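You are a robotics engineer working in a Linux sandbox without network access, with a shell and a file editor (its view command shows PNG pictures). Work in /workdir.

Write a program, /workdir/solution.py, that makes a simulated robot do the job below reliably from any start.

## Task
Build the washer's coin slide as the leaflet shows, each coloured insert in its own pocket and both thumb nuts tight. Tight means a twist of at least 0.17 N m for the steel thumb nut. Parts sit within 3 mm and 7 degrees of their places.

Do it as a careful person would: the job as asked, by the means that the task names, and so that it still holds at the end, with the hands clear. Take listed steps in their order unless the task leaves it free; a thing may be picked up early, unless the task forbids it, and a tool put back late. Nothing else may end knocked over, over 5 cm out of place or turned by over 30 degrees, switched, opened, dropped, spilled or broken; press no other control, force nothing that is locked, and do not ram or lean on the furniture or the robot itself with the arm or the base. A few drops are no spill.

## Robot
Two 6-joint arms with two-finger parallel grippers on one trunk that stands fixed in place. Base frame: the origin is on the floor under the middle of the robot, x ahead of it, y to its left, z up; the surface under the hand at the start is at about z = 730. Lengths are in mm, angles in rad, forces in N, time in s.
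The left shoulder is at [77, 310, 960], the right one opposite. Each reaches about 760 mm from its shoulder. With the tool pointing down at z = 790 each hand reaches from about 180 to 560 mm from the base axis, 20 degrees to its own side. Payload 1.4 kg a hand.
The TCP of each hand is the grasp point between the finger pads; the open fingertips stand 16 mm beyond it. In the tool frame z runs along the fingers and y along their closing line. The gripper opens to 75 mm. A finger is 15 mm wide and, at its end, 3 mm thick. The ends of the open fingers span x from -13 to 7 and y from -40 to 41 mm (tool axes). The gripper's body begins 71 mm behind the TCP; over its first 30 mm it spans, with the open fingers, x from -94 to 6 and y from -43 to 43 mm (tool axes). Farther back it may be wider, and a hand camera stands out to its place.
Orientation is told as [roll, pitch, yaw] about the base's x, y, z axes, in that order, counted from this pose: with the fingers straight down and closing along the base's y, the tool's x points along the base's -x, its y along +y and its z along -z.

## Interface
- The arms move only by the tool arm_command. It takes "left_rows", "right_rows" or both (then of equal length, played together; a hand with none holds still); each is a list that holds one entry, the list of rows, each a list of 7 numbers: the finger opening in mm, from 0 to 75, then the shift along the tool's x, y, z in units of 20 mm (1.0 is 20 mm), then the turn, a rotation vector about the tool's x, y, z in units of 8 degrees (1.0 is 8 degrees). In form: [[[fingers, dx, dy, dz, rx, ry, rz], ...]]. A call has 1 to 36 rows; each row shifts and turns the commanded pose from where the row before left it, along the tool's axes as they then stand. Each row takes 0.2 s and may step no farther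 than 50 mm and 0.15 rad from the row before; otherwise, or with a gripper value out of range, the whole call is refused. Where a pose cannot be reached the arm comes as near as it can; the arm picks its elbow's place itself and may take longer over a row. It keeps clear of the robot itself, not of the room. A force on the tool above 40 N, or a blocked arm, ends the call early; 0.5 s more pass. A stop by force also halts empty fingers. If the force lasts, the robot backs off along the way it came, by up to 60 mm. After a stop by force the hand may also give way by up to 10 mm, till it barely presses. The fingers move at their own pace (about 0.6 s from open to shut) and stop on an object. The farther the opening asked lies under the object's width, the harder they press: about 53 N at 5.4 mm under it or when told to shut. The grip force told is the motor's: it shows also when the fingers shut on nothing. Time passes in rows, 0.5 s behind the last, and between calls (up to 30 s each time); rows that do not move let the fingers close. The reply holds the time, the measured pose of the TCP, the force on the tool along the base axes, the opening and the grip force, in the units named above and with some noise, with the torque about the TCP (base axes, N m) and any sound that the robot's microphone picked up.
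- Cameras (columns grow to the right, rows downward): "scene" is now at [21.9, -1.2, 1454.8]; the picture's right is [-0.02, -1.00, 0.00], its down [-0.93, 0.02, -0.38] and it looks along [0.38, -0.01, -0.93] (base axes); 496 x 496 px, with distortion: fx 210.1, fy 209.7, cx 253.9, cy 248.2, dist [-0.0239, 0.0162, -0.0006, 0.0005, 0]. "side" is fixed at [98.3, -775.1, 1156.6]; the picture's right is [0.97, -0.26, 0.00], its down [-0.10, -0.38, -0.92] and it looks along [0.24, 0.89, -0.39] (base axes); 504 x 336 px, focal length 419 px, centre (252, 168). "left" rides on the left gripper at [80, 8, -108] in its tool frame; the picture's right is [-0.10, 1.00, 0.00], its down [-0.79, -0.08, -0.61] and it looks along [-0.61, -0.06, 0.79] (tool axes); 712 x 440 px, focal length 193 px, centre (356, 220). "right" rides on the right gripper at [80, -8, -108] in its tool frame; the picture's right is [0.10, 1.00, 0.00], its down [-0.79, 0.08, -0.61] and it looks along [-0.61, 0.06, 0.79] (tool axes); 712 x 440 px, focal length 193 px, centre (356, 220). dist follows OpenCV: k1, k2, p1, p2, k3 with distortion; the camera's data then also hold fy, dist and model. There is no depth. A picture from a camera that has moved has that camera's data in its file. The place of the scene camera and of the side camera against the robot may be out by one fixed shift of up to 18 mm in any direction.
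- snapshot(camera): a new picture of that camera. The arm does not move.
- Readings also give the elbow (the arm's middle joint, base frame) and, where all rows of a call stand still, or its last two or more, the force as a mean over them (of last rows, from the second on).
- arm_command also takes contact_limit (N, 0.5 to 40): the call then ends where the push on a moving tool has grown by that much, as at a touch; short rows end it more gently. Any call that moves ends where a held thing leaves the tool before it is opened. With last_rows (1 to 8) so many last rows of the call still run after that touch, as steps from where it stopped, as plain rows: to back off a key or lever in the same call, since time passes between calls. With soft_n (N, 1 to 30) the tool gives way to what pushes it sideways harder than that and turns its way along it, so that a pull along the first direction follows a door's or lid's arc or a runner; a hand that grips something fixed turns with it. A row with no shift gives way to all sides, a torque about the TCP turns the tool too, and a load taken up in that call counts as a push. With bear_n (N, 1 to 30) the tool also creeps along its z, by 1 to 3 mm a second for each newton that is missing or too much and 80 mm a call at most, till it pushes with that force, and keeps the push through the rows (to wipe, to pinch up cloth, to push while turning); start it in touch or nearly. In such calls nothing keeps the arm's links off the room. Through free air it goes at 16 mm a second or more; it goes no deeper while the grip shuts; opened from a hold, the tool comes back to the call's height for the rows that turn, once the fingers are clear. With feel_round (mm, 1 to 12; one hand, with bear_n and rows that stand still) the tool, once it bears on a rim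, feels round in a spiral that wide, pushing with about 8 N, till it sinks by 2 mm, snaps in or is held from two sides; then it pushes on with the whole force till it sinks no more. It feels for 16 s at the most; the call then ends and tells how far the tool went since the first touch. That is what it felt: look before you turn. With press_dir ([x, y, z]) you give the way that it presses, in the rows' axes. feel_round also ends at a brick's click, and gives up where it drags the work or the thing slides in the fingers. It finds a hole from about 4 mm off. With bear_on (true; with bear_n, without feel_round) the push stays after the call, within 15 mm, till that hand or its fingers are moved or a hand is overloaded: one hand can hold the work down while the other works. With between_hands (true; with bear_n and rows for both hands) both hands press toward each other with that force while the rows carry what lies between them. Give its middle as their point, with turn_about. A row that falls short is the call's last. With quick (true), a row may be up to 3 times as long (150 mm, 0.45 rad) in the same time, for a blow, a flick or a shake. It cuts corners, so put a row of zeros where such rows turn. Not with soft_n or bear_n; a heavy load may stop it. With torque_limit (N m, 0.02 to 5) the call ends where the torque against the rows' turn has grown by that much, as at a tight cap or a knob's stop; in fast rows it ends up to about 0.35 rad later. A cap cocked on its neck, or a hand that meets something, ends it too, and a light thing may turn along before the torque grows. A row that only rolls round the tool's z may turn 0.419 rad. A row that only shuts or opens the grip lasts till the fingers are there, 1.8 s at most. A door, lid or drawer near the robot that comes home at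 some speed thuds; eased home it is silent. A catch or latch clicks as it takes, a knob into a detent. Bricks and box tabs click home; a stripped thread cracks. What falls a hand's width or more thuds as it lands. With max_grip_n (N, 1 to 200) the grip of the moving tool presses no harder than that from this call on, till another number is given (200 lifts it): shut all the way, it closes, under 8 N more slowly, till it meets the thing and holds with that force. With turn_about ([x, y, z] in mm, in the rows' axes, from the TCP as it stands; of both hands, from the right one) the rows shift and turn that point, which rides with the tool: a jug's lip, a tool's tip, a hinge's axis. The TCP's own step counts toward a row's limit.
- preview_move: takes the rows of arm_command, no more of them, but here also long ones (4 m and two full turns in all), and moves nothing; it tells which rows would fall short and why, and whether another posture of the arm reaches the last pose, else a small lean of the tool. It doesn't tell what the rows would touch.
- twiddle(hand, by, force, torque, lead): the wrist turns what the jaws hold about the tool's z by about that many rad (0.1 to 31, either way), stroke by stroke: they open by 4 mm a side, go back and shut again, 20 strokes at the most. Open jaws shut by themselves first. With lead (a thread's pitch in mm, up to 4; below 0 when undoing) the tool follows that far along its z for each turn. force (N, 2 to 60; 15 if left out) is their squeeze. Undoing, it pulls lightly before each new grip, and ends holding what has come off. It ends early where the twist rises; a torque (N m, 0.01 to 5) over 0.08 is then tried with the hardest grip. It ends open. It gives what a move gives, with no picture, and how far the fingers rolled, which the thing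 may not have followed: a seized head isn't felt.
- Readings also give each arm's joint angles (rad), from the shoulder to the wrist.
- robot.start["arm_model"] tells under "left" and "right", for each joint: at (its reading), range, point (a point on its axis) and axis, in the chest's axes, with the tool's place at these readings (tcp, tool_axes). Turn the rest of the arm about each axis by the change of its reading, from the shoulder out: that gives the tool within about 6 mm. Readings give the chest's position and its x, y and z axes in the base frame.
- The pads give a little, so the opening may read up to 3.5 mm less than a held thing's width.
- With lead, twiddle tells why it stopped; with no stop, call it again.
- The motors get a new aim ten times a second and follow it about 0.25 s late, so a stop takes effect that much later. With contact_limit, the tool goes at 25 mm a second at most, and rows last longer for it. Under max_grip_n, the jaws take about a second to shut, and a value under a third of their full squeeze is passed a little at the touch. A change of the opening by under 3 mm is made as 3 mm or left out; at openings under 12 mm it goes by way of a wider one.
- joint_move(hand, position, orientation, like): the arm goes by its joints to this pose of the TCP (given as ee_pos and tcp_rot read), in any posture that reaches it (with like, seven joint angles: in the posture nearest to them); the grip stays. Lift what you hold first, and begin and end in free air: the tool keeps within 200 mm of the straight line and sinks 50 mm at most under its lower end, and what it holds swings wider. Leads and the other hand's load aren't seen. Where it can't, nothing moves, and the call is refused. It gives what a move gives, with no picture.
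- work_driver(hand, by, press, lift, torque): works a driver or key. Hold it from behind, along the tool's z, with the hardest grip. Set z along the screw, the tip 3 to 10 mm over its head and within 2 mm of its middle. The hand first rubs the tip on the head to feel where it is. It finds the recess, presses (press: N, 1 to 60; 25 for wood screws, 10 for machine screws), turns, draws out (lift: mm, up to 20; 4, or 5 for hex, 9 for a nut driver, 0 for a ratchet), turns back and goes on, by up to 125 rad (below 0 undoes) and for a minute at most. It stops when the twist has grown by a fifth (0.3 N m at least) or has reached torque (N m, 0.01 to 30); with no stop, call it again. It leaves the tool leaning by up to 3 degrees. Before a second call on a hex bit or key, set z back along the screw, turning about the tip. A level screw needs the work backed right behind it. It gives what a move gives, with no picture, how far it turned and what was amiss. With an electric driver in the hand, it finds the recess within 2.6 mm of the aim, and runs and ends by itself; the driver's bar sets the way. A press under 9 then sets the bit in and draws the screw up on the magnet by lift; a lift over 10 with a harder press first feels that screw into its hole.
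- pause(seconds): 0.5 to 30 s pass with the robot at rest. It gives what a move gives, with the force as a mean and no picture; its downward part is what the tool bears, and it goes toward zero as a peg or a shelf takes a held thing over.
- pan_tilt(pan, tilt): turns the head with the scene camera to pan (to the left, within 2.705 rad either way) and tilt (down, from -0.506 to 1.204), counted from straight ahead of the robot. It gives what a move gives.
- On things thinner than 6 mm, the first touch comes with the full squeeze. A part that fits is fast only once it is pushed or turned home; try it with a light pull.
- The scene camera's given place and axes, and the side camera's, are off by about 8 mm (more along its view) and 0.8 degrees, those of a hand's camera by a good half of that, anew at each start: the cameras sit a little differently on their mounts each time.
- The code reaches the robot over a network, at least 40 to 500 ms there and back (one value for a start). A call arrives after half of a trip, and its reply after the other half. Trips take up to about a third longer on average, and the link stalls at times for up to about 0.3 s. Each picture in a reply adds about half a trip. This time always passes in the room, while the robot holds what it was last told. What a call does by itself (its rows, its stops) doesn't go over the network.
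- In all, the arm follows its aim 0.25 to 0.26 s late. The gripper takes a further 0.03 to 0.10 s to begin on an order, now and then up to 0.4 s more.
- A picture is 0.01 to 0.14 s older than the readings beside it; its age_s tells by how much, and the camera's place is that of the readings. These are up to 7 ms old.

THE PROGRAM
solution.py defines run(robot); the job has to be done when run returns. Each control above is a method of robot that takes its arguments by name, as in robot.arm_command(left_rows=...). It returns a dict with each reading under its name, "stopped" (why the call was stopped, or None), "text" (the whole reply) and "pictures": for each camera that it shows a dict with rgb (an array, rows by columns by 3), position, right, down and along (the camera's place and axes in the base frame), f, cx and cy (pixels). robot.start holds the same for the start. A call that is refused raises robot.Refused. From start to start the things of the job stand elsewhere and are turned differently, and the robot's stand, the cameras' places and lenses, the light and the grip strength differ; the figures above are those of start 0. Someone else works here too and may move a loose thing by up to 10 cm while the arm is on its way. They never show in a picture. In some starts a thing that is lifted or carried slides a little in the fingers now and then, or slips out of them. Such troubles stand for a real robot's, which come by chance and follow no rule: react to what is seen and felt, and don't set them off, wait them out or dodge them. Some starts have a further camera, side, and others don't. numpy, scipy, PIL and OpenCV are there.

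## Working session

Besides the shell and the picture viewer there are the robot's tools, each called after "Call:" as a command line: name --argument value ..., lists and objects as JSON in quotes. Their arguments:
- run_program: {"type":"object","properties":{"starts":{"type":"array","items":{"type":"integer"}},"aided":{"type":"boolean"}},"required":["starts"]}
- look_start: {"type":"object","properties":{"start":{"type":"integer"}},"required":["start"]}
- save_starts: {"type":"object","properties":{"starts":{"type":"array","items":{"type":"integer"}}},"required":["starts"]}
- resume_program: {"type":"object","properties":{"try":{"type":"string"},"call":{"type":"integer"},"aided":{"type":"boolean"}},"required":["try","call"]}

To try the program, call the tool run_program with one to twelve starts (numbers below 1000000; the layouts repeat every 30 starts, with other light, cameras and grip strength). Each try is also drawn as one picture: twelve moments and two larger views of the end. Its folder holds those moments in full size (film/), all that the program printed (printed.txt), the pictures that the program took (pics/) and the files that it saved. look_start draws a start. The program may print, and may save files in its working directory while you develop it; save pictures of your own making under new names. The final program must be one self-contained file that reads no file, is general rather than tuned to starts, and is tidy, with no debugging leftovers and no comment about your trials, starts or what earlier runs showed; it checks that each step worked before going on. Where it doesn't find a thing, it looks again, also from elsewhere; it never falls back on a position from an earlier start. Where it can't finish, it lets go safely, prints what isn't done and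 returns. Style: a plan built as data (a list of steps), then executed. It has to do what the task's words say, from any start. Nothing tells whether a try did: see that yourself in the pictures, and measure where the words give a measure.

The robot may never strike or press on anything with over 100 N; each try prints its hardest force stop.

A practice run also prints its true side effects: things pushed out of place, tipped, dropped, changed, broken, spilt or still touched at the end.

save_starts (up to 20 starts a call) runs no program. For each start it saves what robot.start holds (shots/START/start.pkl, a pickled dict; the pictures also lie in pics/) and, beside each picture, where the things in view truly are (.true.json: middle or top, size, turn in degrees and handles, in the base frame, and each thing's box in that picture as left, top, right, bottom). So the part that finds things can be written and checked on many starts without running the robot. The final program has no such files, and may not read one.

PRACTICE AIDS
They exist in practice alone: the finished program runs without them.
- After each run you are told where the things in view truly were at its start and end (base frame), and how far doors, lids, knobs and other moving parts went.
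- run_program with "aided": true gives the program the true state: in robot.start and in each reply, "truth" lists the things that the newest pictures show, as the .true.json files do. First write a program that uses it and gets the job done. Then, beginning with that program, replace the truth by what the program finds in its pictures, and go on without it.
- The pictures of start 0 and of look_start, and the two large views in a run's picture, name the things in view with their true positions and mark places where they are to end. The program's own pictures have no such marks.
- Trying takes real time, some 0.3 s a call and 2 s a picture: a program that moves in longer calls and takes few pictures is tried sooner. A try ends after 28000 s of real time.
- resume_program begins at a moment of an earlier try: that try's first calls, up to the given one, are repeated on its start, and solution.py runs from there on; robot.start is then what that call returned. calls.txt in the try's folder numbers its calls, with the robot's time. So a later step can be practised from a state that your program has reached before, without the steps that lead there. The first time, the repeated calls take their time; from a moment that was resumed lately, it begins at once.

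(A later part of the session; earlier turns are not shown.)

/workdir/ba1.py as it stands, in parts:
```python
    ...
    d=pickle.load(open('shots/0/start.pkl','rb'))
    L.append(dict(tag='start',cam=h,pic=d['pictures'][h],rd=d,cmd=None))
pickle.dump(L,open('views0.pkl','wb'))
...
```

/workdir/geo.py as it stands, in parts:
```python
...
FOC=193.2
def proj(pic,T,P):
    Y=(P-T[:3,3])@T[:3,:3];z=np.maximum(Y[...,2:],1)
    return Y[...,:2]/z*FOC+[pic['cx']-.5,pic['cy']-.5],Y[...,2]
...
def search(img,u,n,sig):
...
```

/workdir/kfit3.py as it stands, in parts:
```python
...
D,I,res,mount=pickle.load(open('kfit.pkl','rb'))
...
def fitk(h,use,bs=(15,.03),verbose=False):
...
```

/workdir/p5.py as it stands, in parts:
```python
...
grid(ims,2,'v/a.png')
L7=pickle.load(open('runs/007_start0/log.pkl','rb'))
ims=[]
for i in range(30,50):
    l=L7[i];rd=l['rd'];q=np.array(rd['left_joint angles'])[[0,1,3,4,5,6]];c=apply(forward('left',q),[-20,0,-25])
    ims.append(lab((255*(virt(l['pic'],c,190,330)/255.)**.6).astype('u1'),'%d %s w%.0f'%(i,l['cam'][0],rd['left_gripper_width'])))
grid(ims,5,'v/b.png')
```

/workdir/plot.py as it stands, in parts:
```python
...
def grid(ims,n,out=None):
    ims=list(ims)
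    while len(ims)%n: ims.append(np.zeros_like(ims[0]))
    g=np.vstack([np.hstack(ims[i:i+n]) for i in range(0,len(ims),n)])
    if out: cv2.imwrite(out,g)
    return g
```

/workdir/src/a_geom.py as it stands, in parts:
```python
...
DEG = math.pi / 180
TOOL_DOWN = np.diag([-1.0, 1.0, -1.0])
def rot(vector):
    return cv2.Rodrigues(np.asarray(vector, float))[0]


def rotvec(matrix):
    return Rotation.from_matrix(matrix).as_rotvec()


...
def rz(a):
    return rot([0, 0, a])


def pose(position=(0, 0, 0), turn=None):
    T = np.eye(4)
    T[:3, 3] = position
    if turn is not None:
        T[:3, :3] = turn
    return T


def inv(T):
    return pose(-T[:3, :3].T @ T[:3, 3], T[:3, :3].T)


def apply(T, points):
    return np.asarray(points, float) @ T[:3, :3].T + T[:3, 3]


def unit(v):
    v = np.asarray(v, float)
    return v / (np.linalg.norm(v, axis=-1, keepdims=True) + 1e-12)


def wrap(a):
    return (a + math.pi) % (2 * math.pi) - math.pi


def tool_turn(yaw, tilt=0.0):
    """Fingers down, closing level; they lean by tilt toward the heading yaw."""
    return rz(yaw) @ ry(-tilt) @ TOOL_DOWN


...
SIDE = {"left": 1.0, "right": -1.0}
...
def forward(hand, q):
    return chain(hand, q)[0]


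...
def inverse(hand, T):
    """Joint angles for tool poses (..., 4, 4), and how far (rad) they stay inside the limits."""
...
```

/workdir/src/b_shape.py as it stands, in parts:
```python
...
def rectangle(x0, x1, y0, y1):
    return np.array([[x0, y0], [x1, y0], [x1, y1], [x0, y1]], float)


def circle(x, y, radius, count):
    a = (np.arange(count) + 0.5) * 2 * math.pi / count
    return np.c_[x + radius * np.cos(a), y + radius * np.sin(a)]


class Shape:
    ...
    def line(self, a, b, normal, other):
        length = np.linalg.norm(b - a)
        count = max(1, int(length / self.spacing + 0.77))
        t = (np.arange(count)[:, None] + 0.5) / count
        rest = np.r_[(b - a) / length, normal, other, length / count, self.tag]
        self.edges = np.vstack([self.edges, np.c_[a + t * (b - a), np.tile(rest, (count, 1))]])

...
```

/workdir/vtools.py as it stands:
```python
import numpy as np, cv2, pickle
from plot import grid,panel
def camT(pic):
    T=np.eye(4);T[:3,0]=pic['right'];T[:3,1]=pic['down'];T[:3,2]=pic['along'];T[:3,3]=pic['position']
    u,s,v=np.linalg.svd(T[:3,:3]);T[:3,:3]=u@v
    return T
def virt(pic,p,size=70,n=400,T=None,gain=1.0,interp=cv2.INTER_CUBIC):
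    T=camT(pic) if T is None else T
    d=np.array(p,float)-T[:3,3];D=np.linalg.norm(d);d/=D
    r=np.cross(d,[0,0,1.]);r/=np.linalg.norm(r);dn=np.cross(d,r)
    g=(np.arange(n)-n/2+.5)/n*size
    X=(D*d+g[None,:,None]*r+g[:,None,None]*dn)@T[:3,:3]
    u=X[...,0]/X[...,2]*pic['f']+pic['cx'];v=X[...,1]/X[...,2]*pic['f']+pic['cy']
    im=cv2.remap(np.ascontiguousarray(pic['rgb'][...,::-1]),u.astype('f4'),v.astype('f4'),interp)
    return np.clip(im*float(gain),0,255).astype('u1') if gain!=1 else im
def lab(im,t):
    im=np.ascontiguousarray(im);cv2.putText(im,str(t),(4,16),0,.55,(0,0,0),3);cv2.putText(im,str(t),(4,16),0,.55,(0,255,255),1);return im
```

View /workdir/v/a.png

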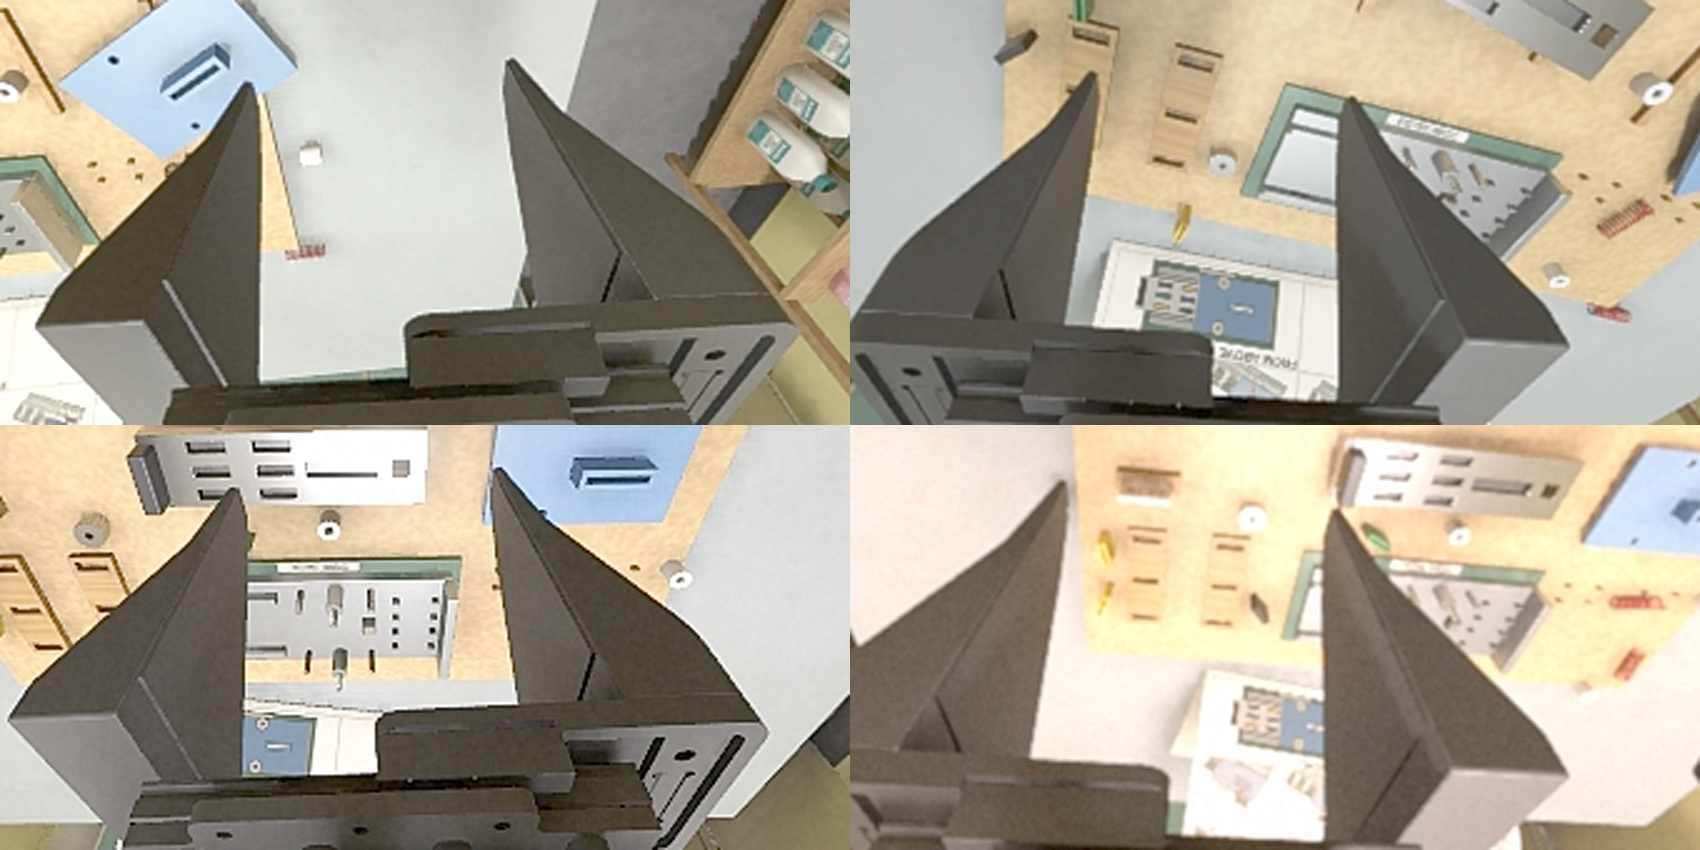

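View /workdir/v/b.png

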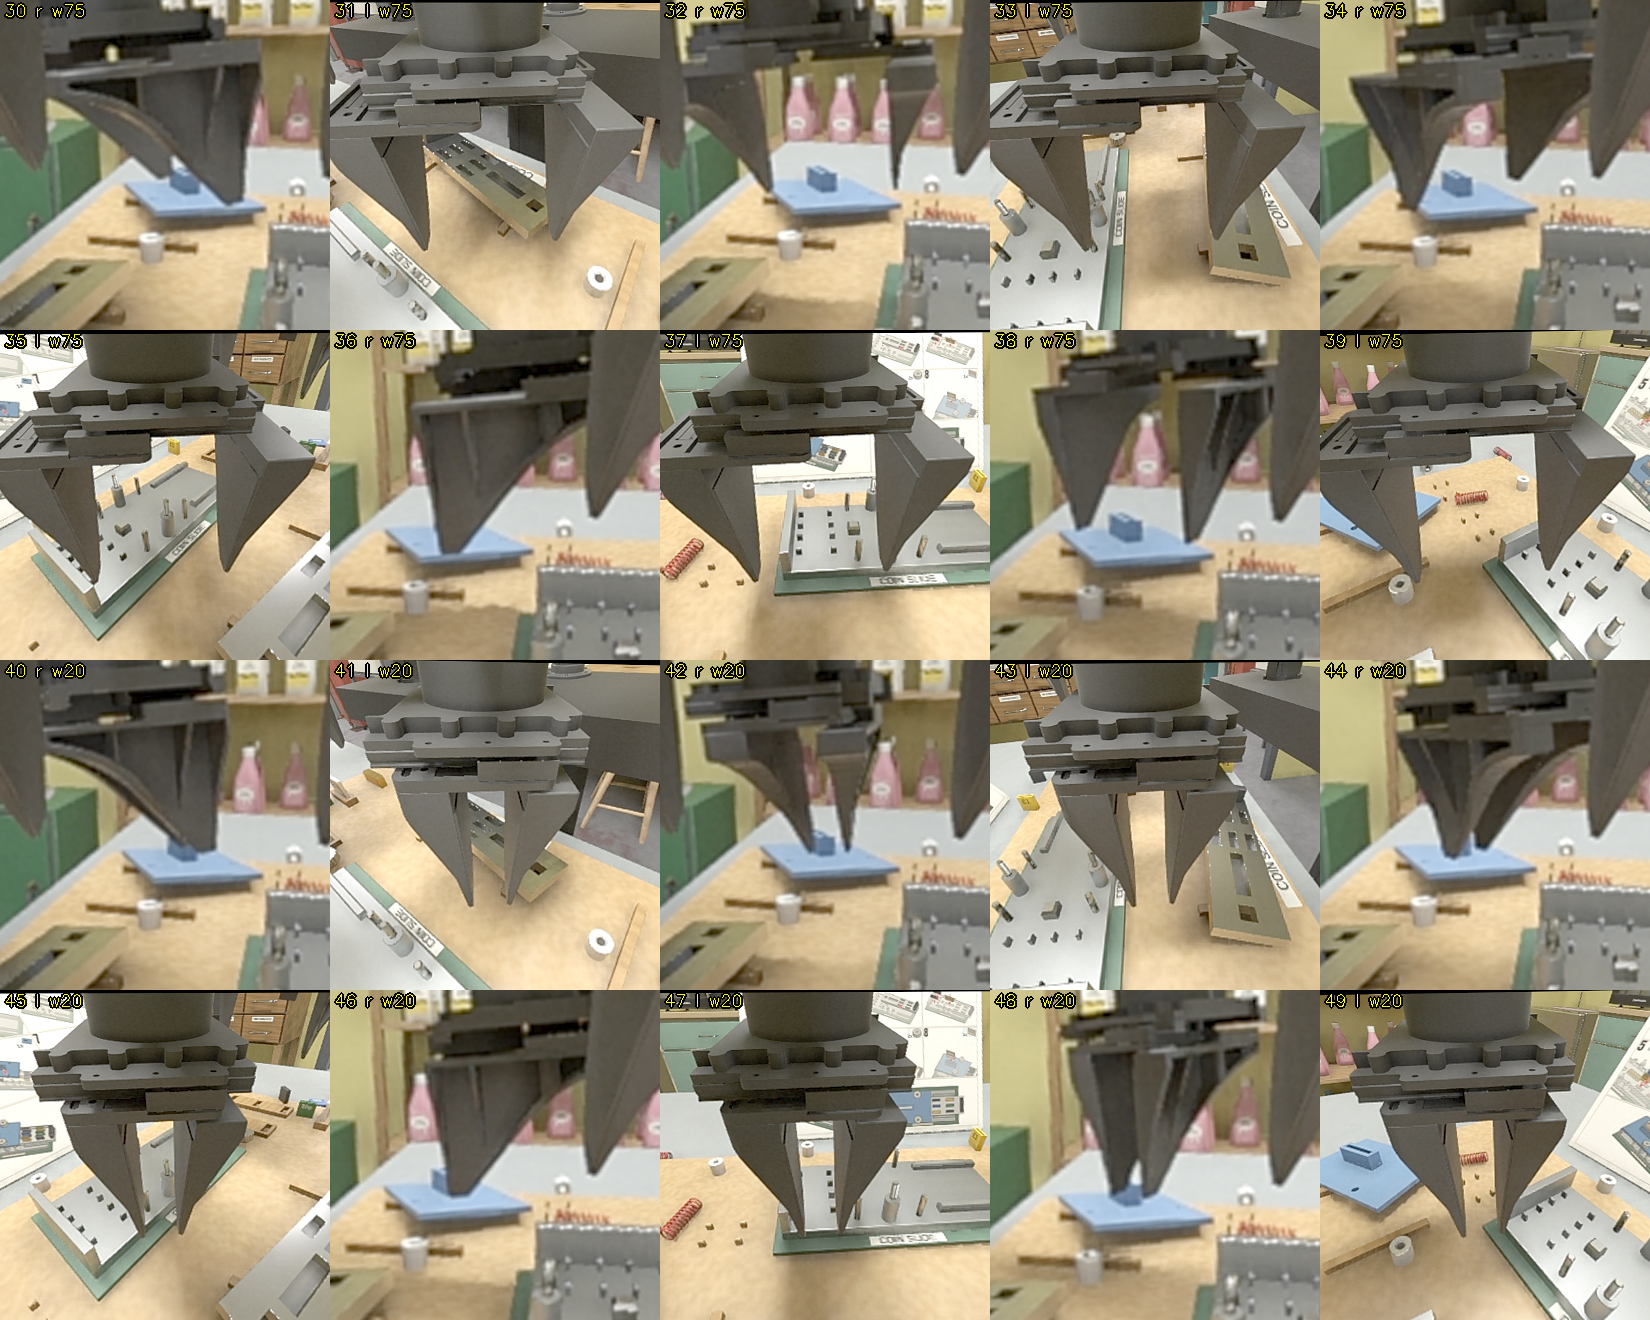

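```bash
cd /workdir && cat > f1.py <<'EOF'
from geo import *
import kfit3
def Qr(rd,h): return np.array(rd[h+'_joint angles'])[[0,1,3,4,5,6]]
groups=[]
L7=pickle.load(open('runs/007_start0/log.pkl','rb'))
x,_=kfit3.fitk('left',(1,1,0,0));M=kfit3.mount['left']@pose(x[6:9],rot(x[9:12]))
groups.append(dict(M=M,sig=(.5,.003),pics=[(L7[i]['pic'],L7[i]['rd']['left_gripper_width']) for i in range(31,50,2)],h='left'))
for s in range(1,30):
    st=pickle.load(open(f'shots/{s}/start.pkl','rb'))
    for h in SIDE:
        pic=st['pictures'][h];groups.append(dict(M=inv(forward(h,Qr(st,h)))@camT(pic),sig=(4.5,.008),pics=[(pic,st[h+'_gripper_width'])],h=h))
for h in SIDE:
    Ms=np.array([g['M'] for g in groups[1:] if g['h']==h]);print(h,Ms[:,:3,3].mean(0),Ms[:,:3,3].std(0),np.std([rotvec(m[:3,:3]@Ms[0,:3,:3].T) for m in Ms],0)/DEG,np.std([g['pics'][0][0]['f'] for g in groups]))
ZO=np.array([16,12,4,-6,-18,-32,-44,-54.]);ZB=np.array([16,13,8,0,-12,-24.])
par=np.r_[[5,6,7,7,7,7,7,7],[2.5,3.3,5,8,12,18,23,25],[-5,-9,-14,-21,-33,-47]].astype(float)
def pts(par,w):
    xf,t,xb=par[:8],par[8:16],par[16:];P=[];D=[]
    for s in(-1,1):
        O=np.c_[xf,s*(w/2+t),ZO];Bk=np.c_[xb,np.full(6,s*w/2),ZB];C=np.vstack([O[::-1],[xf[0],s*w/2,16],Bk])
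        for k,(a,b) in enumerate(zip(C,C[1:])):
            n=[6,6,6,5,4,3,2,3,3,2,2,3,4,4][k]
            if k>=8 and w<40: continue
            for f in(np.arange(n)+.5)/n: P.append(a+f*(b-a));D.append(unit(b-a))
    return np.array(P),np.array(D)
for g in groups: g['M0']=g['M'].copy();g['img']=[np.sqrt(cv2.cvtColor(p['rgb'],cv2.COLOR_RGB2GRAY).astype('f4')*255)[...,None].repeat(3,2) for p,w in g['pics']]
def lin(g,sig,withp):
    T=g['M'];Js=[];ds=[];ws=[]
    for (pic,w),img in zip(g['pics'],g['img']):
        P,D=pts(par,w);u,z=proj(pic,T,P);t=unit(proj(pic,T,P+.1*D)[0]-u);n=np.c_[-t[:,1],t[:,0]]
        d,st=search(img,u,n,sig);Y=(P-T[:3,3])@T[:3,:3];gp=(np.c_[n,-(n*Y[:,:2]).sum(1)/Y[:,2]]*FOC/Y[:,2:])@T[:3,:3].T
        J=np.stack([((pts(par+e,w)[0]-P)*gp).sum(1) for e in np.eye(len(par))],1) if withp else np.zeros((len(P),len(par)))
        Js.append(np.c_[J,-gp,np.cross(gp,P-T[:3,3])]);ds.append(d);ws.append(np.minimum(st/60,1)/(1+(d/sig)**2)**2/max(sig,.6)**2)
    return np.vstack(Js),np.concatenate(ds),np.concatenate(ws)
p0=par.copy();NP=len(par)
def step(gs,sig,withp):
    global par
    N=NP+6*len(gs);H=np.zeros((N,N));b=np.zeros(N);pw=[np.full(NP,1/4.)];pr=[par-p0];E=[]
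    for v,g in enumerate(gs):
        J,d,w=lin(g,sig,withp);c=np.r_[np.arange(NP),NP+6*v+np.arange(6)];H[np.ix_(c,c)]+=J.T@(J*w[:,None]);b[c]+=J.T@(w*d);g['e']=np.mean((abs(d)<.5)&(w>0))
        pw.append(np.repeat(g['sig'],3)**-2.);pr.append(np.r_[g['M'][:3,3]-g['M0'][:3,3],rotvec(g['M'][:3,:3]@g['M0'][:3,:3].T)])
    pw=np.concatenate(pw);d=np.linalg.solve(H+np.diag(pw),b-pw*np.concatenate(pr));par=par+d[:NP]
    for v,g in enumerate(gs): g['M'][:3,3]+=d[NP+6*v:][:3];g['M'][:3,:3]=rot(d[NP+6*v+3:][:3])@g['M'][:3,:3]
for sig in(5,4,3,2,2,1,1): step(groups[:1],sig,1)
print(par,groups[0]['e'])
for sig in(10,8,6,4,3,2,1.5): step(groups,sig,0)
for sig in(1.5,1,1,.7,.5): step(groups,sig,1)
print(par[:8],par[8:16],par[16:]);print(np.array([g['e'] for g in groups]))
dd=np.array([np.r_[g['M'][:3,3]-g['M0'][:3,3],rotvec(g['M'][:3,:3]@g['M0'][:3,:3].T)/DEG] for g in groups]);print(dd[0],np.median(dd,0),dd.std(0))
ims=[]
for g,k in((groups[0],1),(groups[0],6),(groups[10],0),(groups[23],0)):
    pic,w=g['pics'][k];im=(255*(pic['rgb'][170:330,220:520,::-1]/255.)**.6).astype('u1');im=cv2.resize(im,None,fx=2.8,fy=2.8,interpolation=cv2.INTER_CUBIC)
    for a,b in (proj(pic,g['M'],pts(par,w)[0])[0]+.5-[220,170])*2.8-.5: cv2.circle(im,(int(a*8),int(b*8)),10,(255,0,255),-1,cv2.LINE_AA,3)
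    ims.append(im)
grid(ims,2,'v/a.png');pickle.dump((par,[(g['h'],g['M'],g['M0']) for g in groups]),open('finger.pkl','wb'))
EOF
time python f1.py
```

```text
left (1, 1, 0, 0) med [0.31 0.27 0.22 0.15 0.16 0.29] base [-19.59  -6.18   0.66] [-0.17 -0.87 -0.  ] +- [0.44 0.63 2.14]
left [  80.86    8.21 -107.41] [0.57 0.18 0.67] [0.05 0.06 0.08] 0.0
right [  79.76   -7.47 -107.22] [0.8  0.2  1.07] [0.06 0.07 0.06] 0.0
[  5.89   5.78   6.04   5.05   6.26   6.21   5.81   7.21   2.67   3.48   4.86   7.    10.19  16.24  21.72  24.17  -5.03  -8.14 -13.19 -19.44 -27.96 -46.1 ] 0.8920454545454546
[2.3  4.95 5.92 4.37 6.02 5.87 5.21 8.93] [ 5.07  3.83  4.62  7.41 10.13 16.32 22.15 21.59] [ -4.71  -7.61 -12.18 -18.77 -26.14 -35.68]
[0.81 0.82 0.88 0.88 0.91 0.88 0.92 0.85 0.92 0.92 0.86 0.84 0.89 0.87 0.87 0.25 0.88 0.83 0.86 0.86 0.92 0.87 0.38 0.87 0.93 0.87 0.9  0.84 0.9  0.87 0.81 0.88 0.88 0.86 0.83 0.86 0.77 0.91 0.9
 0.89 0.87 0.88 0.88 0.83 0.89 0.9  0.88 0.92 0.83 0.83 0.88 0.84 0.87 0.9  0.88 0.9  0.87 0.92 0.85]
[-0.42 -0.23  0.35  0.16  0.04 -0.2 ] [-0.61  0.33  2.16 -0.09 -0.02 -0.  ] [4.11 2.72 4.95 0.23 0.25 0.16]
real	0m13.811s
user	0m12.742s
sys	0m1.011s
```

View /workdir/v/a.png

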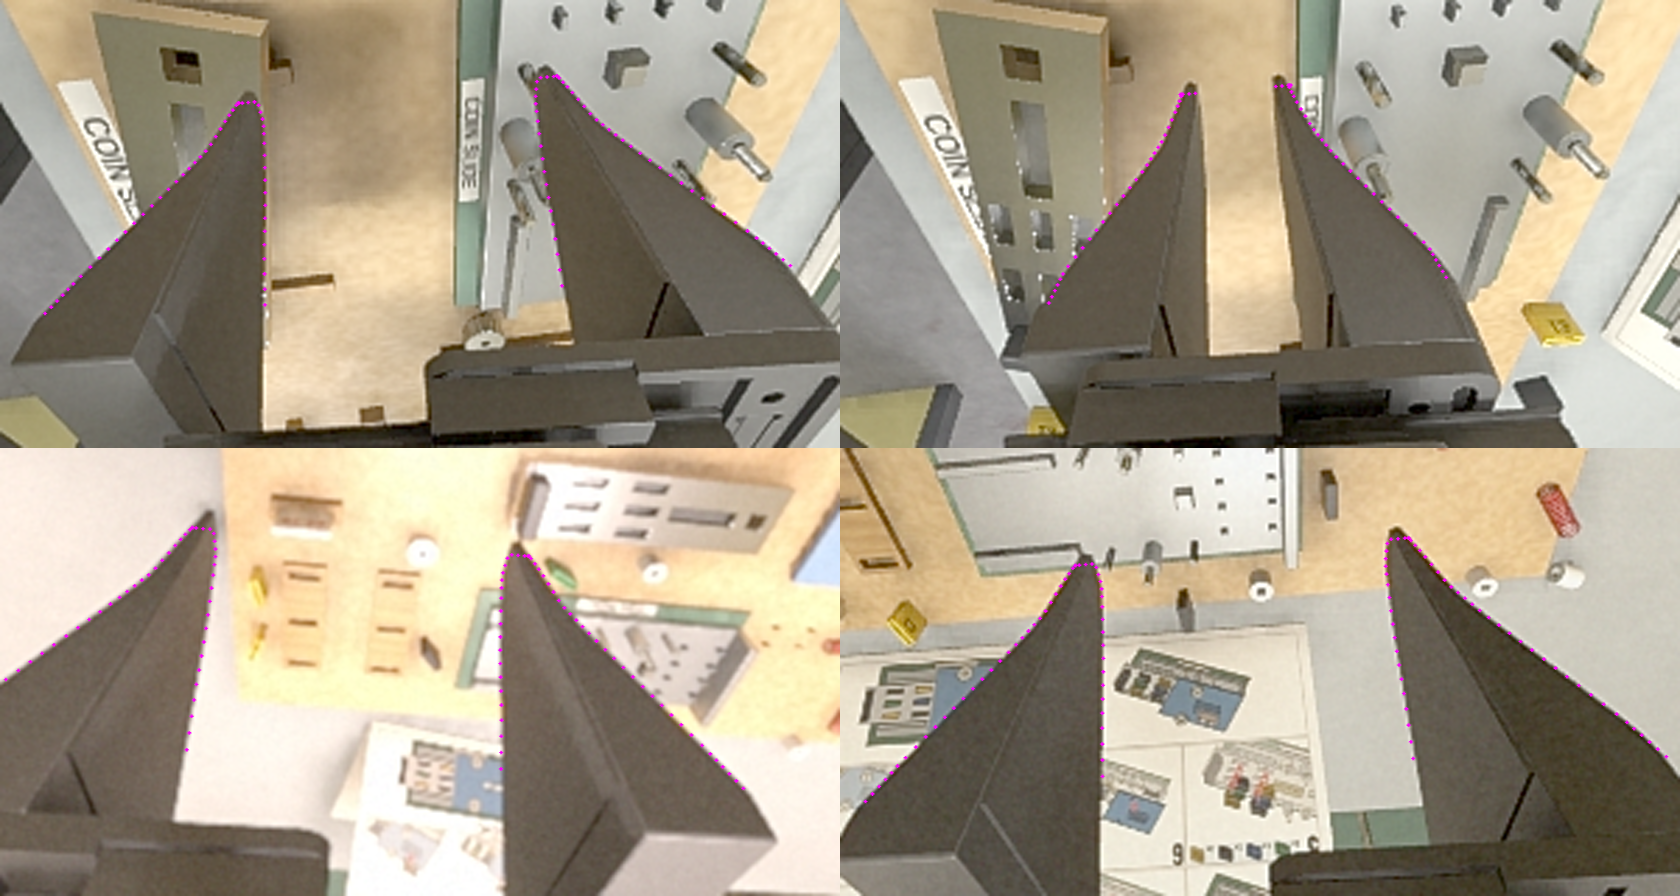

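```bash
cd /workdir && python - <<'EOF'
from geo import *
np.set_printoptions(precision=4)
L=pickle.load(open('views0.pkl','rb'))
l=L[3];print({k:v for k,v in l['rd'].items() if k.startswith('left')});print({k:v for k,v in l['pic'].items() if k!='rgb'})
for h in SIDE:
    E=[];M=[]
    for l in L[:68]:
        if l['cam']!=h: continue
        rd=l['rd'];q=np.array(rd[h+'_joint angles'])[[0,1,3,4,5,6]];T=forward(h,q)
        T2=pose(rd[h+'_ee_pos'],Rotation.from_euler('xyz',rd[h+'_tcp_rot']).as_matrix()@TOOL_DOWN)
        E.append(np.r_[T2[:3,3]-T[:3,3],rotvec(T2[:3,:3]@T[:3,:3].T)*1000]);m=inv(T2)@camT(l['pic']);M.append(np.r_[m[:3,3],rotvec(m[:3,:3])])
    print(h,np.mean(E,0),np.std(E,0));print(np.median(M,0),np.median(np.abs(M-np.median(M,0)),0)*1.48)
for s in (1,2,3):
    st=pickle.load(open(f'shots/{s}/start.pkl','rb'));print([(k,p['f'],p['cx'],p['cy'],p['rgb'].shape) for k,p in st['pictures'].items()])
    h='left';T2=pose(st[h+'_ee_pos'],Rotation.from_euler('xyz',st[h+'_tcp_rot']).as_matrix()@TOOL_DOWN);m=inv(T2)@camT(st['pictures'][h]);print(m[:3,3],rotvec(m[:3,:3]),T2[:3,3]-forward(h,np.array(st[h+'_joint angles'])[[0,1,3,4,5,6]])[:3,3])
EOF
```

```text
{'left_ee_pos': [495.6, 153.5, 839.5], 'left_tcp_rot': [-0.005, -0.265, 1.161], 'left_wrist_force': [9.3, -3.4, -0.3], 'left_mean force': [9.14, -3.31, -0.62], 'left_ft_torque': [-0.02, 0.08, -0.07], 'left_gripper_width': 74.9, 'left_grip_force': 0.0, 'left_joint angles': [0.326, 0.806, 0.0, 1.232, 1.073, 1.834, 1.482], 'left_elbow': [259.9, 232.1, 1142.9], "left joints allow a turn about the tool's z of": [3.665, -0.524]}
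{'position': array([445.2,  59.5, 922.1]), 'right': array([-0.8751,  0.4835,  0.0188]), 'down': array([0.3048, 0.5205, 0.7975]), 'along': array([ 0.3758,  0.7038, -0.6029]), 'f': 193.0, 'cx': 356.0, 'cy': 220.0, 'age_s': 0.088}
left [-0.0595 -0.0182 -0.0905 -0.0618  0.1855  0.1625] [0.2694 0.1979 0.2685 0.7795 1.115  0.889 ]
[  80.946     8.2831 -107.6194   -0.4969   -0.5476    1.6007] [0.1688 0.4022 0.1972 0.0009 0.0011 0.0017]
right [-0.0147 -0.0335 -0.1103 -0.1335  0.1921 -0.1949] [0.2916 0.2919 0.2263 1.042  0.8344 0.7426]
[  79.8606   -7.46   -107.5578   -0.5341   -0.4838    1.4144] [0.2663 0.1973 0.2575 0.0013 0.0015 0.002 ]
[('scene', 190.4, 253.9, 248.2, (496, 496, 3)), ('right', 193.0, 356.0, 220.0, (440, 712, 3)), ('left', 193.0, 356.0, 220.0, (440, 712, 3)), ('side', 461.6, 252.0, 168.0, (336, 504, 3))]
[  80.8217    8.2457 -107.4892] [-0.4969 -0.5469  1.6026] [-0.0913  0.2915  0.144 ]
[('scene', 191.0, 253.9, 248.2, (496, 496, 3)), ('right', 193.0, 356.0, 220.0, (440, 712, 3)), ('left', 193.0, 356.0, 220.0, (440, 712, 3)), ('side', 382.5, 252.0, 168.0, (336, 504, 3))]
[  81.0344    8.5053 -107.3079] [-0.4978 -0.5483  1.6023] [ 0.2574 -0.3389 -0.0394]
[('scene', 199.2, 253.9, 248.2, (496, 496, 3)), ('right', 193.0, 356.0, 220.0, (440, 712, 3)), ('left', 193.0, 356.0, 220.0, (440, 712, 3)), ('side', 426.1, 252.0, 168.0, (336, 504, 3))]
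[  80.9648    8.1069 -107.9027] [-0.4961 -0.5481  1.6009] [-0.1697  0.0771 -0.2863]
```

```bash
cd /workdir && cat > tstat.py <<'EOF'
from geo import *
import json,glob
def truth(s):
    return json.load(open(glob.glob(f'shots/{s}/pics/*scene*.true.json')[0]))['things']
def fixture(th):
    p=[t for t in th if t['name']=='price plate'][0];R=rz((p['yaw']+90)*DEG)
    return pose(np.r_[p['centre'][:2],740]-R@[-121.8,-290.3,0],R)
if __name__=='__main__':
    im=np.full((1000,1700,3),255,'u1');f=lambda x,y:(int(850-y*1.5),int(400-x*1.5))
    for r in((-230,110,-355,305),(-62,62,-139,109),(-70,50,-229,-191),(-70,50,-309,-271),(-195,-105,138,146),(-195,-105,236,244),(-200,-133,29,37),(-200,-133,-111,-103)): cv2.rectangle(im,f(r[0],r[2]),f(r[1],r[3]),(0,0,0))
    col=dict(gu=(150,150,150),re=(0,0,255),ra=(0,130,200),ye=(0,220,230),bl=(0,0,0),gr=(0,170,0),co=(200,0,200),ch=(255,150,0),pr=(0,0,0))
    for s in range(30):
        th=truth(s);F=fixture(th);odd=[]
        for t in th:
            c=apply(inv(F),t['centre']);k=t['name'][:2];a=t['yaw']*DEG-math.atan2(F[1,0],F[0,0]);d=np.array([math.cos(a),math.sin(a)])*min(t['size'][0]/2,25)
            cl=(255,0,0) if t['name'].startswith('blue') else col[k]
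            if k=='gu': cv2.circle(im,f(*c[:2]),8,cl,1 if t['tilt']<45 else -1)
            else: cv2.line(im,f(*(c[:2]-d)),f(*(c[:2]+d)),cl,2)
            if (t['tilt'] not in(0,90) and k not in('ch',)) or k=='co': odd.append('%s(%d,%d,%d)t%d'%(k,*c,t['tilt'])+(' y%d'%(wrap(a)/DEG) if k=='co' else ''))
        print(s,len(th),F[:2,3].round(),round(math.atan2(F[1,0],F[0,0])/DEG),' '.join(odd))
    cv2.imwrite('v/a.png',im[:,100:1600][50:950])
    ims=[lab(cv2.imread(f'shots/{s}/pics/000_right.png')[20:260,190:530],s) for s in range(30)];grid(ims,5,'v/b.png')
EOF
python tstat.py
```

```text
0 16 [480.  46.] -6 co(-183,-34,25)t10 y-101
1 16 [498.  99.] 7 co(-154,-30,25)t0 y-90 ra(-236,-300,9)t21
2 16 [457. -18.] 0 co(-163,-53,25)t0 y84
3 16 [537.  -0.] -2 co(-154,-30,25)t0 y-90
4 16 [557.  67.] 2 co(-152,-30,25)t0 y-90 re(123,271,5)t20
5 16 [549.  79.] -2 co(-152,-30,25)t0 y-90 re(-31,219,8)t3
6 16 [555.  19.] 4 co(-155,-30,25)t0 y-90
7 16 [465.  41.] -3 co(-154,-30,25)t0 y-90
8 16 [560. 121.] 0 co(-155,-30,25)t0 y-90 ra(-161,-367,7)t18
9 16 [417.  -9.] 2 co(-153,-31,25)t0 y-90
10 16 [541.  97.] -1 co(-156,-29,25)t0 y-90 re(74,348,-2)t143
11 16 [520.  79.] 2 co(-199,-42,22)t9 y-93 re(-94,213,8)t113
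12 16 [394.  75.] -1 co(-155,-29,25)t0 y-90 ra(-139,-364,8)t19
13 16 [567. -28.] -4 co(-212,-169,20)t9 y-93
14 16 [530.  96.] -1 co(-156,-30,25)t0 y-90
15 16 [460.  88.] -1 co(-153,-3,25)t0 y-95 re(147,264,-2)t51
16 16 [550. 105.] -2 co(-140,-22,25)t0 y72
17 16 [419. -84.] -6 co(-155,-30,25)t0 y-90
18 16 [398.   2.] 4 co(-153,-30,25)t0 y-90 ra(23,-387,0)t180
19 16 [573. -28.] 1 co(-157,-30,25)t0 y-90
20 16 [552.  10.] 1 co(-154,-35,25)t0 y-81
21 16 [578.  85.] -6 co(-155,-30,25)t0 y-90 ra(-60,-384,0)t180
22 16 [568.  97.] 5 co(-131,73,25)t0 y102
23 16 [480. 188.] 7 co(-221,90,17)t0 y-85 re(123,319,-2)t67
24 16 [523. -10.] -1 co(-154,-29,25)t0 y-90
25 16 [499.  -7.] -4 co(-138,24,25)t4 y-109 re(-4,366,-2)t115
26 16 [432.  35.] 0 co(-154,-30,25)t0 y-90
27 16 [428. -49.] -5 co(-200,-25,22)t9 y77 ra(36,-359,9)t23
28 16 [420. 154.] 0 co(-153,-30,25)t0 y-90 re(122,226,5)t19
29 16 [530.  75.] -4 co(-167,44,24)t4 y-49
```

View /workdir/v/a.png

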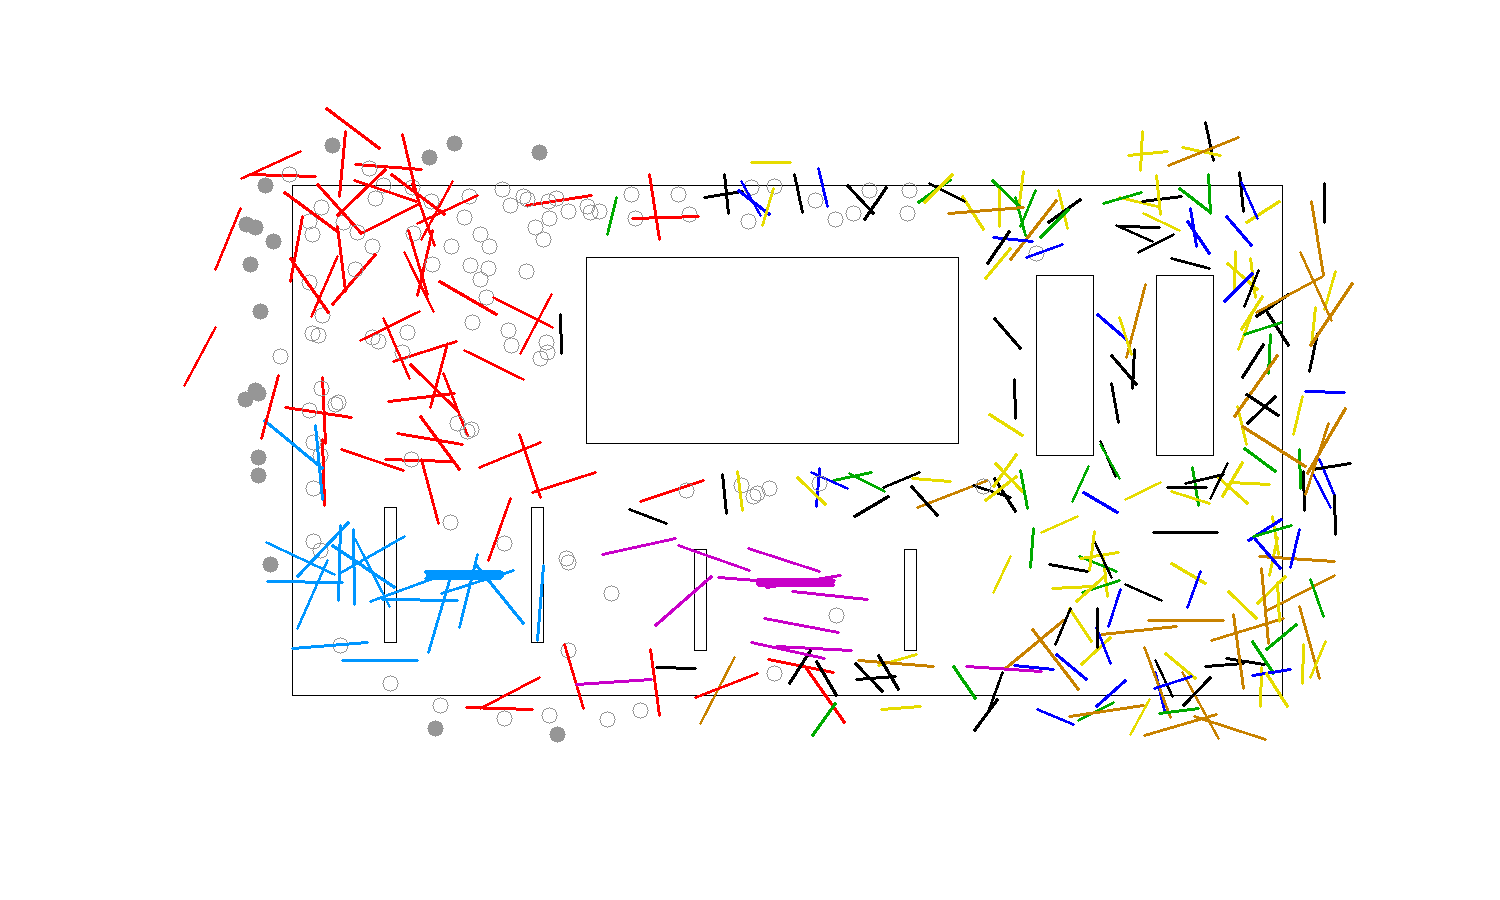

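View /workdir/v/b.png

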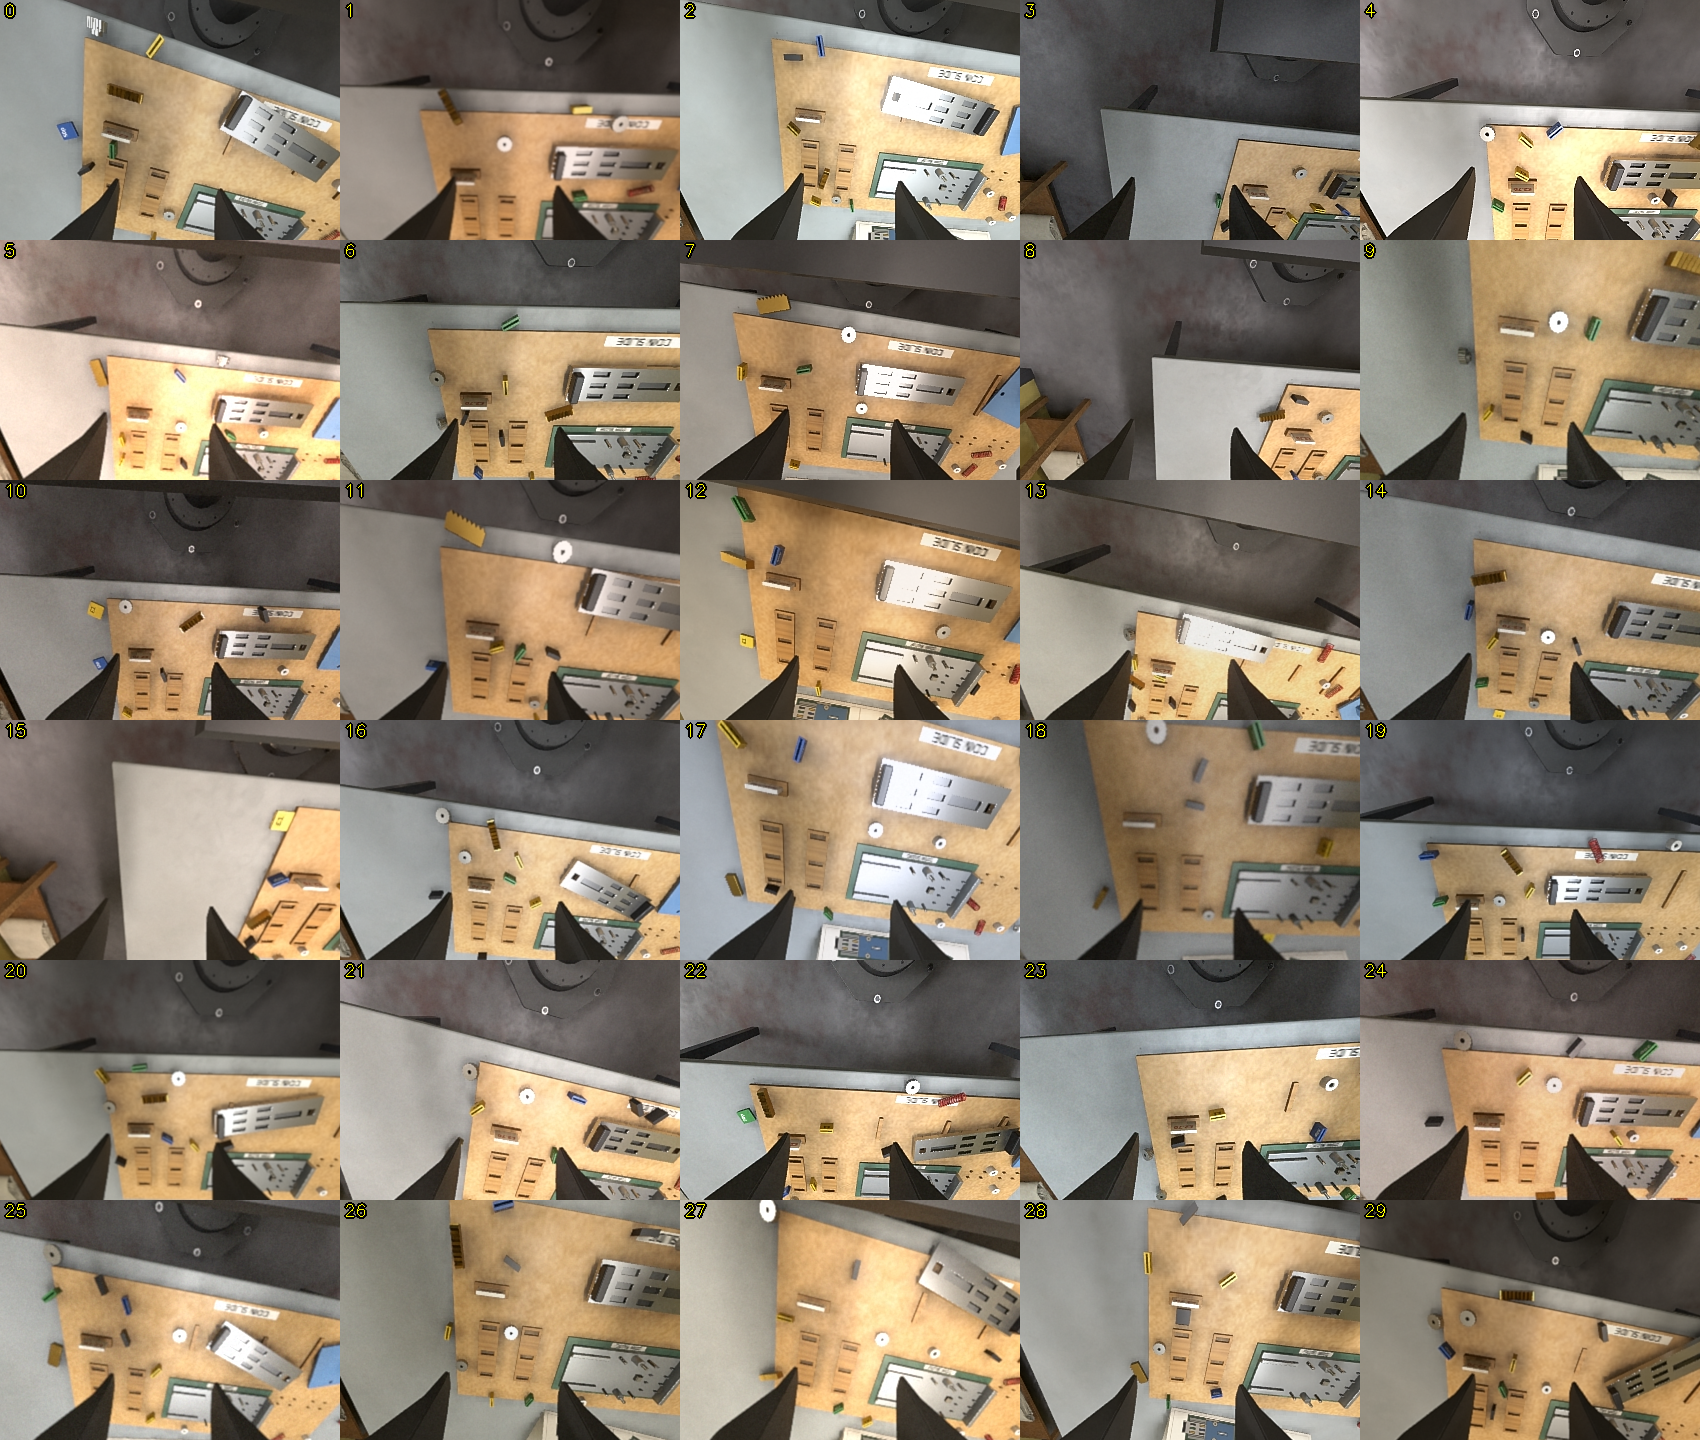

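```bash
cd /workdir && cat > reach1.py <<'EOF'
from tstat import *
def rng(F,p,yaws,tilts,pad=9):
    o=[]
    for h in SIDE:
        for yaw in yaws:
            Ts=np.array([F@pose(p,tool_turn(yaw*DEG,t*DEG))@pose([0,0,-pad]) for t in tilts]);q,room=inverse(h,Ts);ok=tilts[room>0.04]
            if len(ok): o.append('%s%d:%d..%d'%(h[0],yaw,ok.min(),ok.max()))
    return ' '.join(o) or 'NONE'
tl=np.arange(-35,56,5)
for s in range(30):
    F=fixture(truth(s))
    if F[0,3]<515: continue
    print(s,F[:2,3].round(),'| car',rng(F,[0,-60,35],(90,-90),tl),'| hnd',rng(F,[0,-151,48],(0,),tl),'| pin',rng(F,[38.6,30,31],(-30,30),tl),'| spr',rng(F,[19,69,30],(90,-90),tl),'| nut',rng(F,[40,0,66],(-30,30),tl))
EOF
python reach1.py
```

```text
3 [537.  -0.] | car l-90:40..55 r90:15..55 r-90:-35..0 | hnd l0:55..55 r0:5..55 | pin l-30:25..55 l30:35..55 r30:30..55 | spr l90:-35..-5 l-90:25..55 r90:50..55 | nut l-30:30..55 l30:45..55 r-30:55..55 r30:30..55
4 [557.  67.] | car l90:-35..-15 l-90:35..55 r90:40..55 r-90:-35..-25 | hnd l0:45..55 r0:15..55 | pin l-30:20..55 l30:30..55 r30:45..55 | spr l90:-35..0 l-90:20..55 | nut l-30:25..55 l30:40..55 r30:40..55
5 [549.  79.] | car l90:-35..-10 l-90:30..55 r90:35..55 | hnd l0:35..55 r0:15..55 | pin l-30:20..55 l30:25..55 r30:45..55 | spr l90:-35..5 l-90:15..55 | nut l-30:25..55 l30:30..55 r30:40..55
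6 [555.  19.] | car l-90:40..55 r90:35..55 r-90:-35..-15 | hnd r0:15..55 | pin l-30:25..55 l30:40..55 r30:35..55 | spr l90:-35..-5 l-90:25..55 | nut l-30:30..55 l30:55..55 r30:35..55
8 [560. 121.] | car l90:-35..-5 l-90:25..55 r90:50..55 | hnd l0:30..55 r0:25..55 | pin l-30:20..55 l30:20..55 r30:55..55 | spr l90:-35..5 l-90:15..55 | nut l-30:25..55 l30:30..55 r30:50..55
10 [541.  97.] | car l90:-35..0 l-90:20..55 r90:35..55 | hnd l0:30..55 r0:15..55 | pin l-30:15..55 l30:20..55 r30:45..55 | spr l90:-35..15 l-90:5..55 | nut l-30:20..55 l30:25..55 r30:45..55
11 [520.  79.] | car l90:-35..-15 l-90:20..55 r90:25..55 r-90:-35..-15 | hnd l0:35..55 r0:10..55 | pin l-30:15..55 l30:15..55 r30:40..55 | spr l90:-35..25 l-90:-5..55 | nut l-30:20..55 l30:20..55 r30:35..55
13 [567. -28.] | car r90:20..55 r-90:-35..0 | hnd r0:10..55 | pin l-30:35..55 l30:55..55 r30:35..55 | spr r90:55..55 | nut l-30:40..55 r-30:55..55 r30:30..55
14 [530.  96.] | car l90:-35..0 l-90:15..55 r90:30..55 | hnd l0:30..55 r0:15..55 | pin l-30:15..55 l30:15..55 r30:45..55 | spr l90:-35..25 l-90:-5..55 | nut l-30:20..55 l30:20..55 r30:40..55
16 [550. 105.] | car l90:-35..-5 l-90:25..55 r90:40..55 | hnd l0:30..55 r0:20..55 | pin l-30:20..55 l30:20..55 r30:50..55 | spr l90:-35..10 l-90:10..55 | nut l-30:20..55 l30:25..55 r30:45..55
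19 [573. -28.] | car r90:30..55 r-90:-35..-15 | hnd r0:15..55 | pin l-30:35..55 r30:35..55 | spr l90:-35..-35 l-90:50..55 | nut l-30:40..55 r-30:50..55 r30:35..55
20 [552.  10.] | car l-90:45..55 r90:25..55 r-90:-35..-5 | hnd l0:55..55 r0:10..55 | pin l-30:25..55 l30:40..55 r30:35..55 | spr l90:-35..-10 l-90:30..55 | nut l-30:30..55 l30:55..55 r30:35..55
21 [578.  85.] | car l-90:55..55 r90:45..55 | hnd l0:40..55 r0:20..55 | pin l-30:25..55 l30:30..55 r30:55..55 | spr NONE | nut l-30:30..55 l30:40..55 r30:50..55
22 [568.  97.] | car l90:-35..-15 l-90:35..55 | hnd l0:45..55 r0:25..55 | pin l-30:20..55 l30:30..55 r30:50..55 | spr l90:-35..0 l-90:20..55 | nut l-30:25..55 l30:35..55 r30:50..55
24 [523. -10.] | car l-90:35..55 r90:5..55 r-90:-35..5 | hnd l0:55..55 r0:0..55 | pin l-30:25..55 l30:35..55 r-30:55..55 r30:30..55 | spr l90:-35..0 l-90:20..55 r90:40..55 | nut l-30:30..55 l30:45..55 r-30:40..55 r30:25..55
29 [530.  75.] | car l90:-35..0 l-90:20..55 r90:25..55 | hnd l0:30..55 r0:10..55 | pin l-30:15..55 l30:20..55 r30:40..55 | spr l90:-35..15 l-90:5..55 | nut l-30:20..55 l30:25..55 r30:35..55
```

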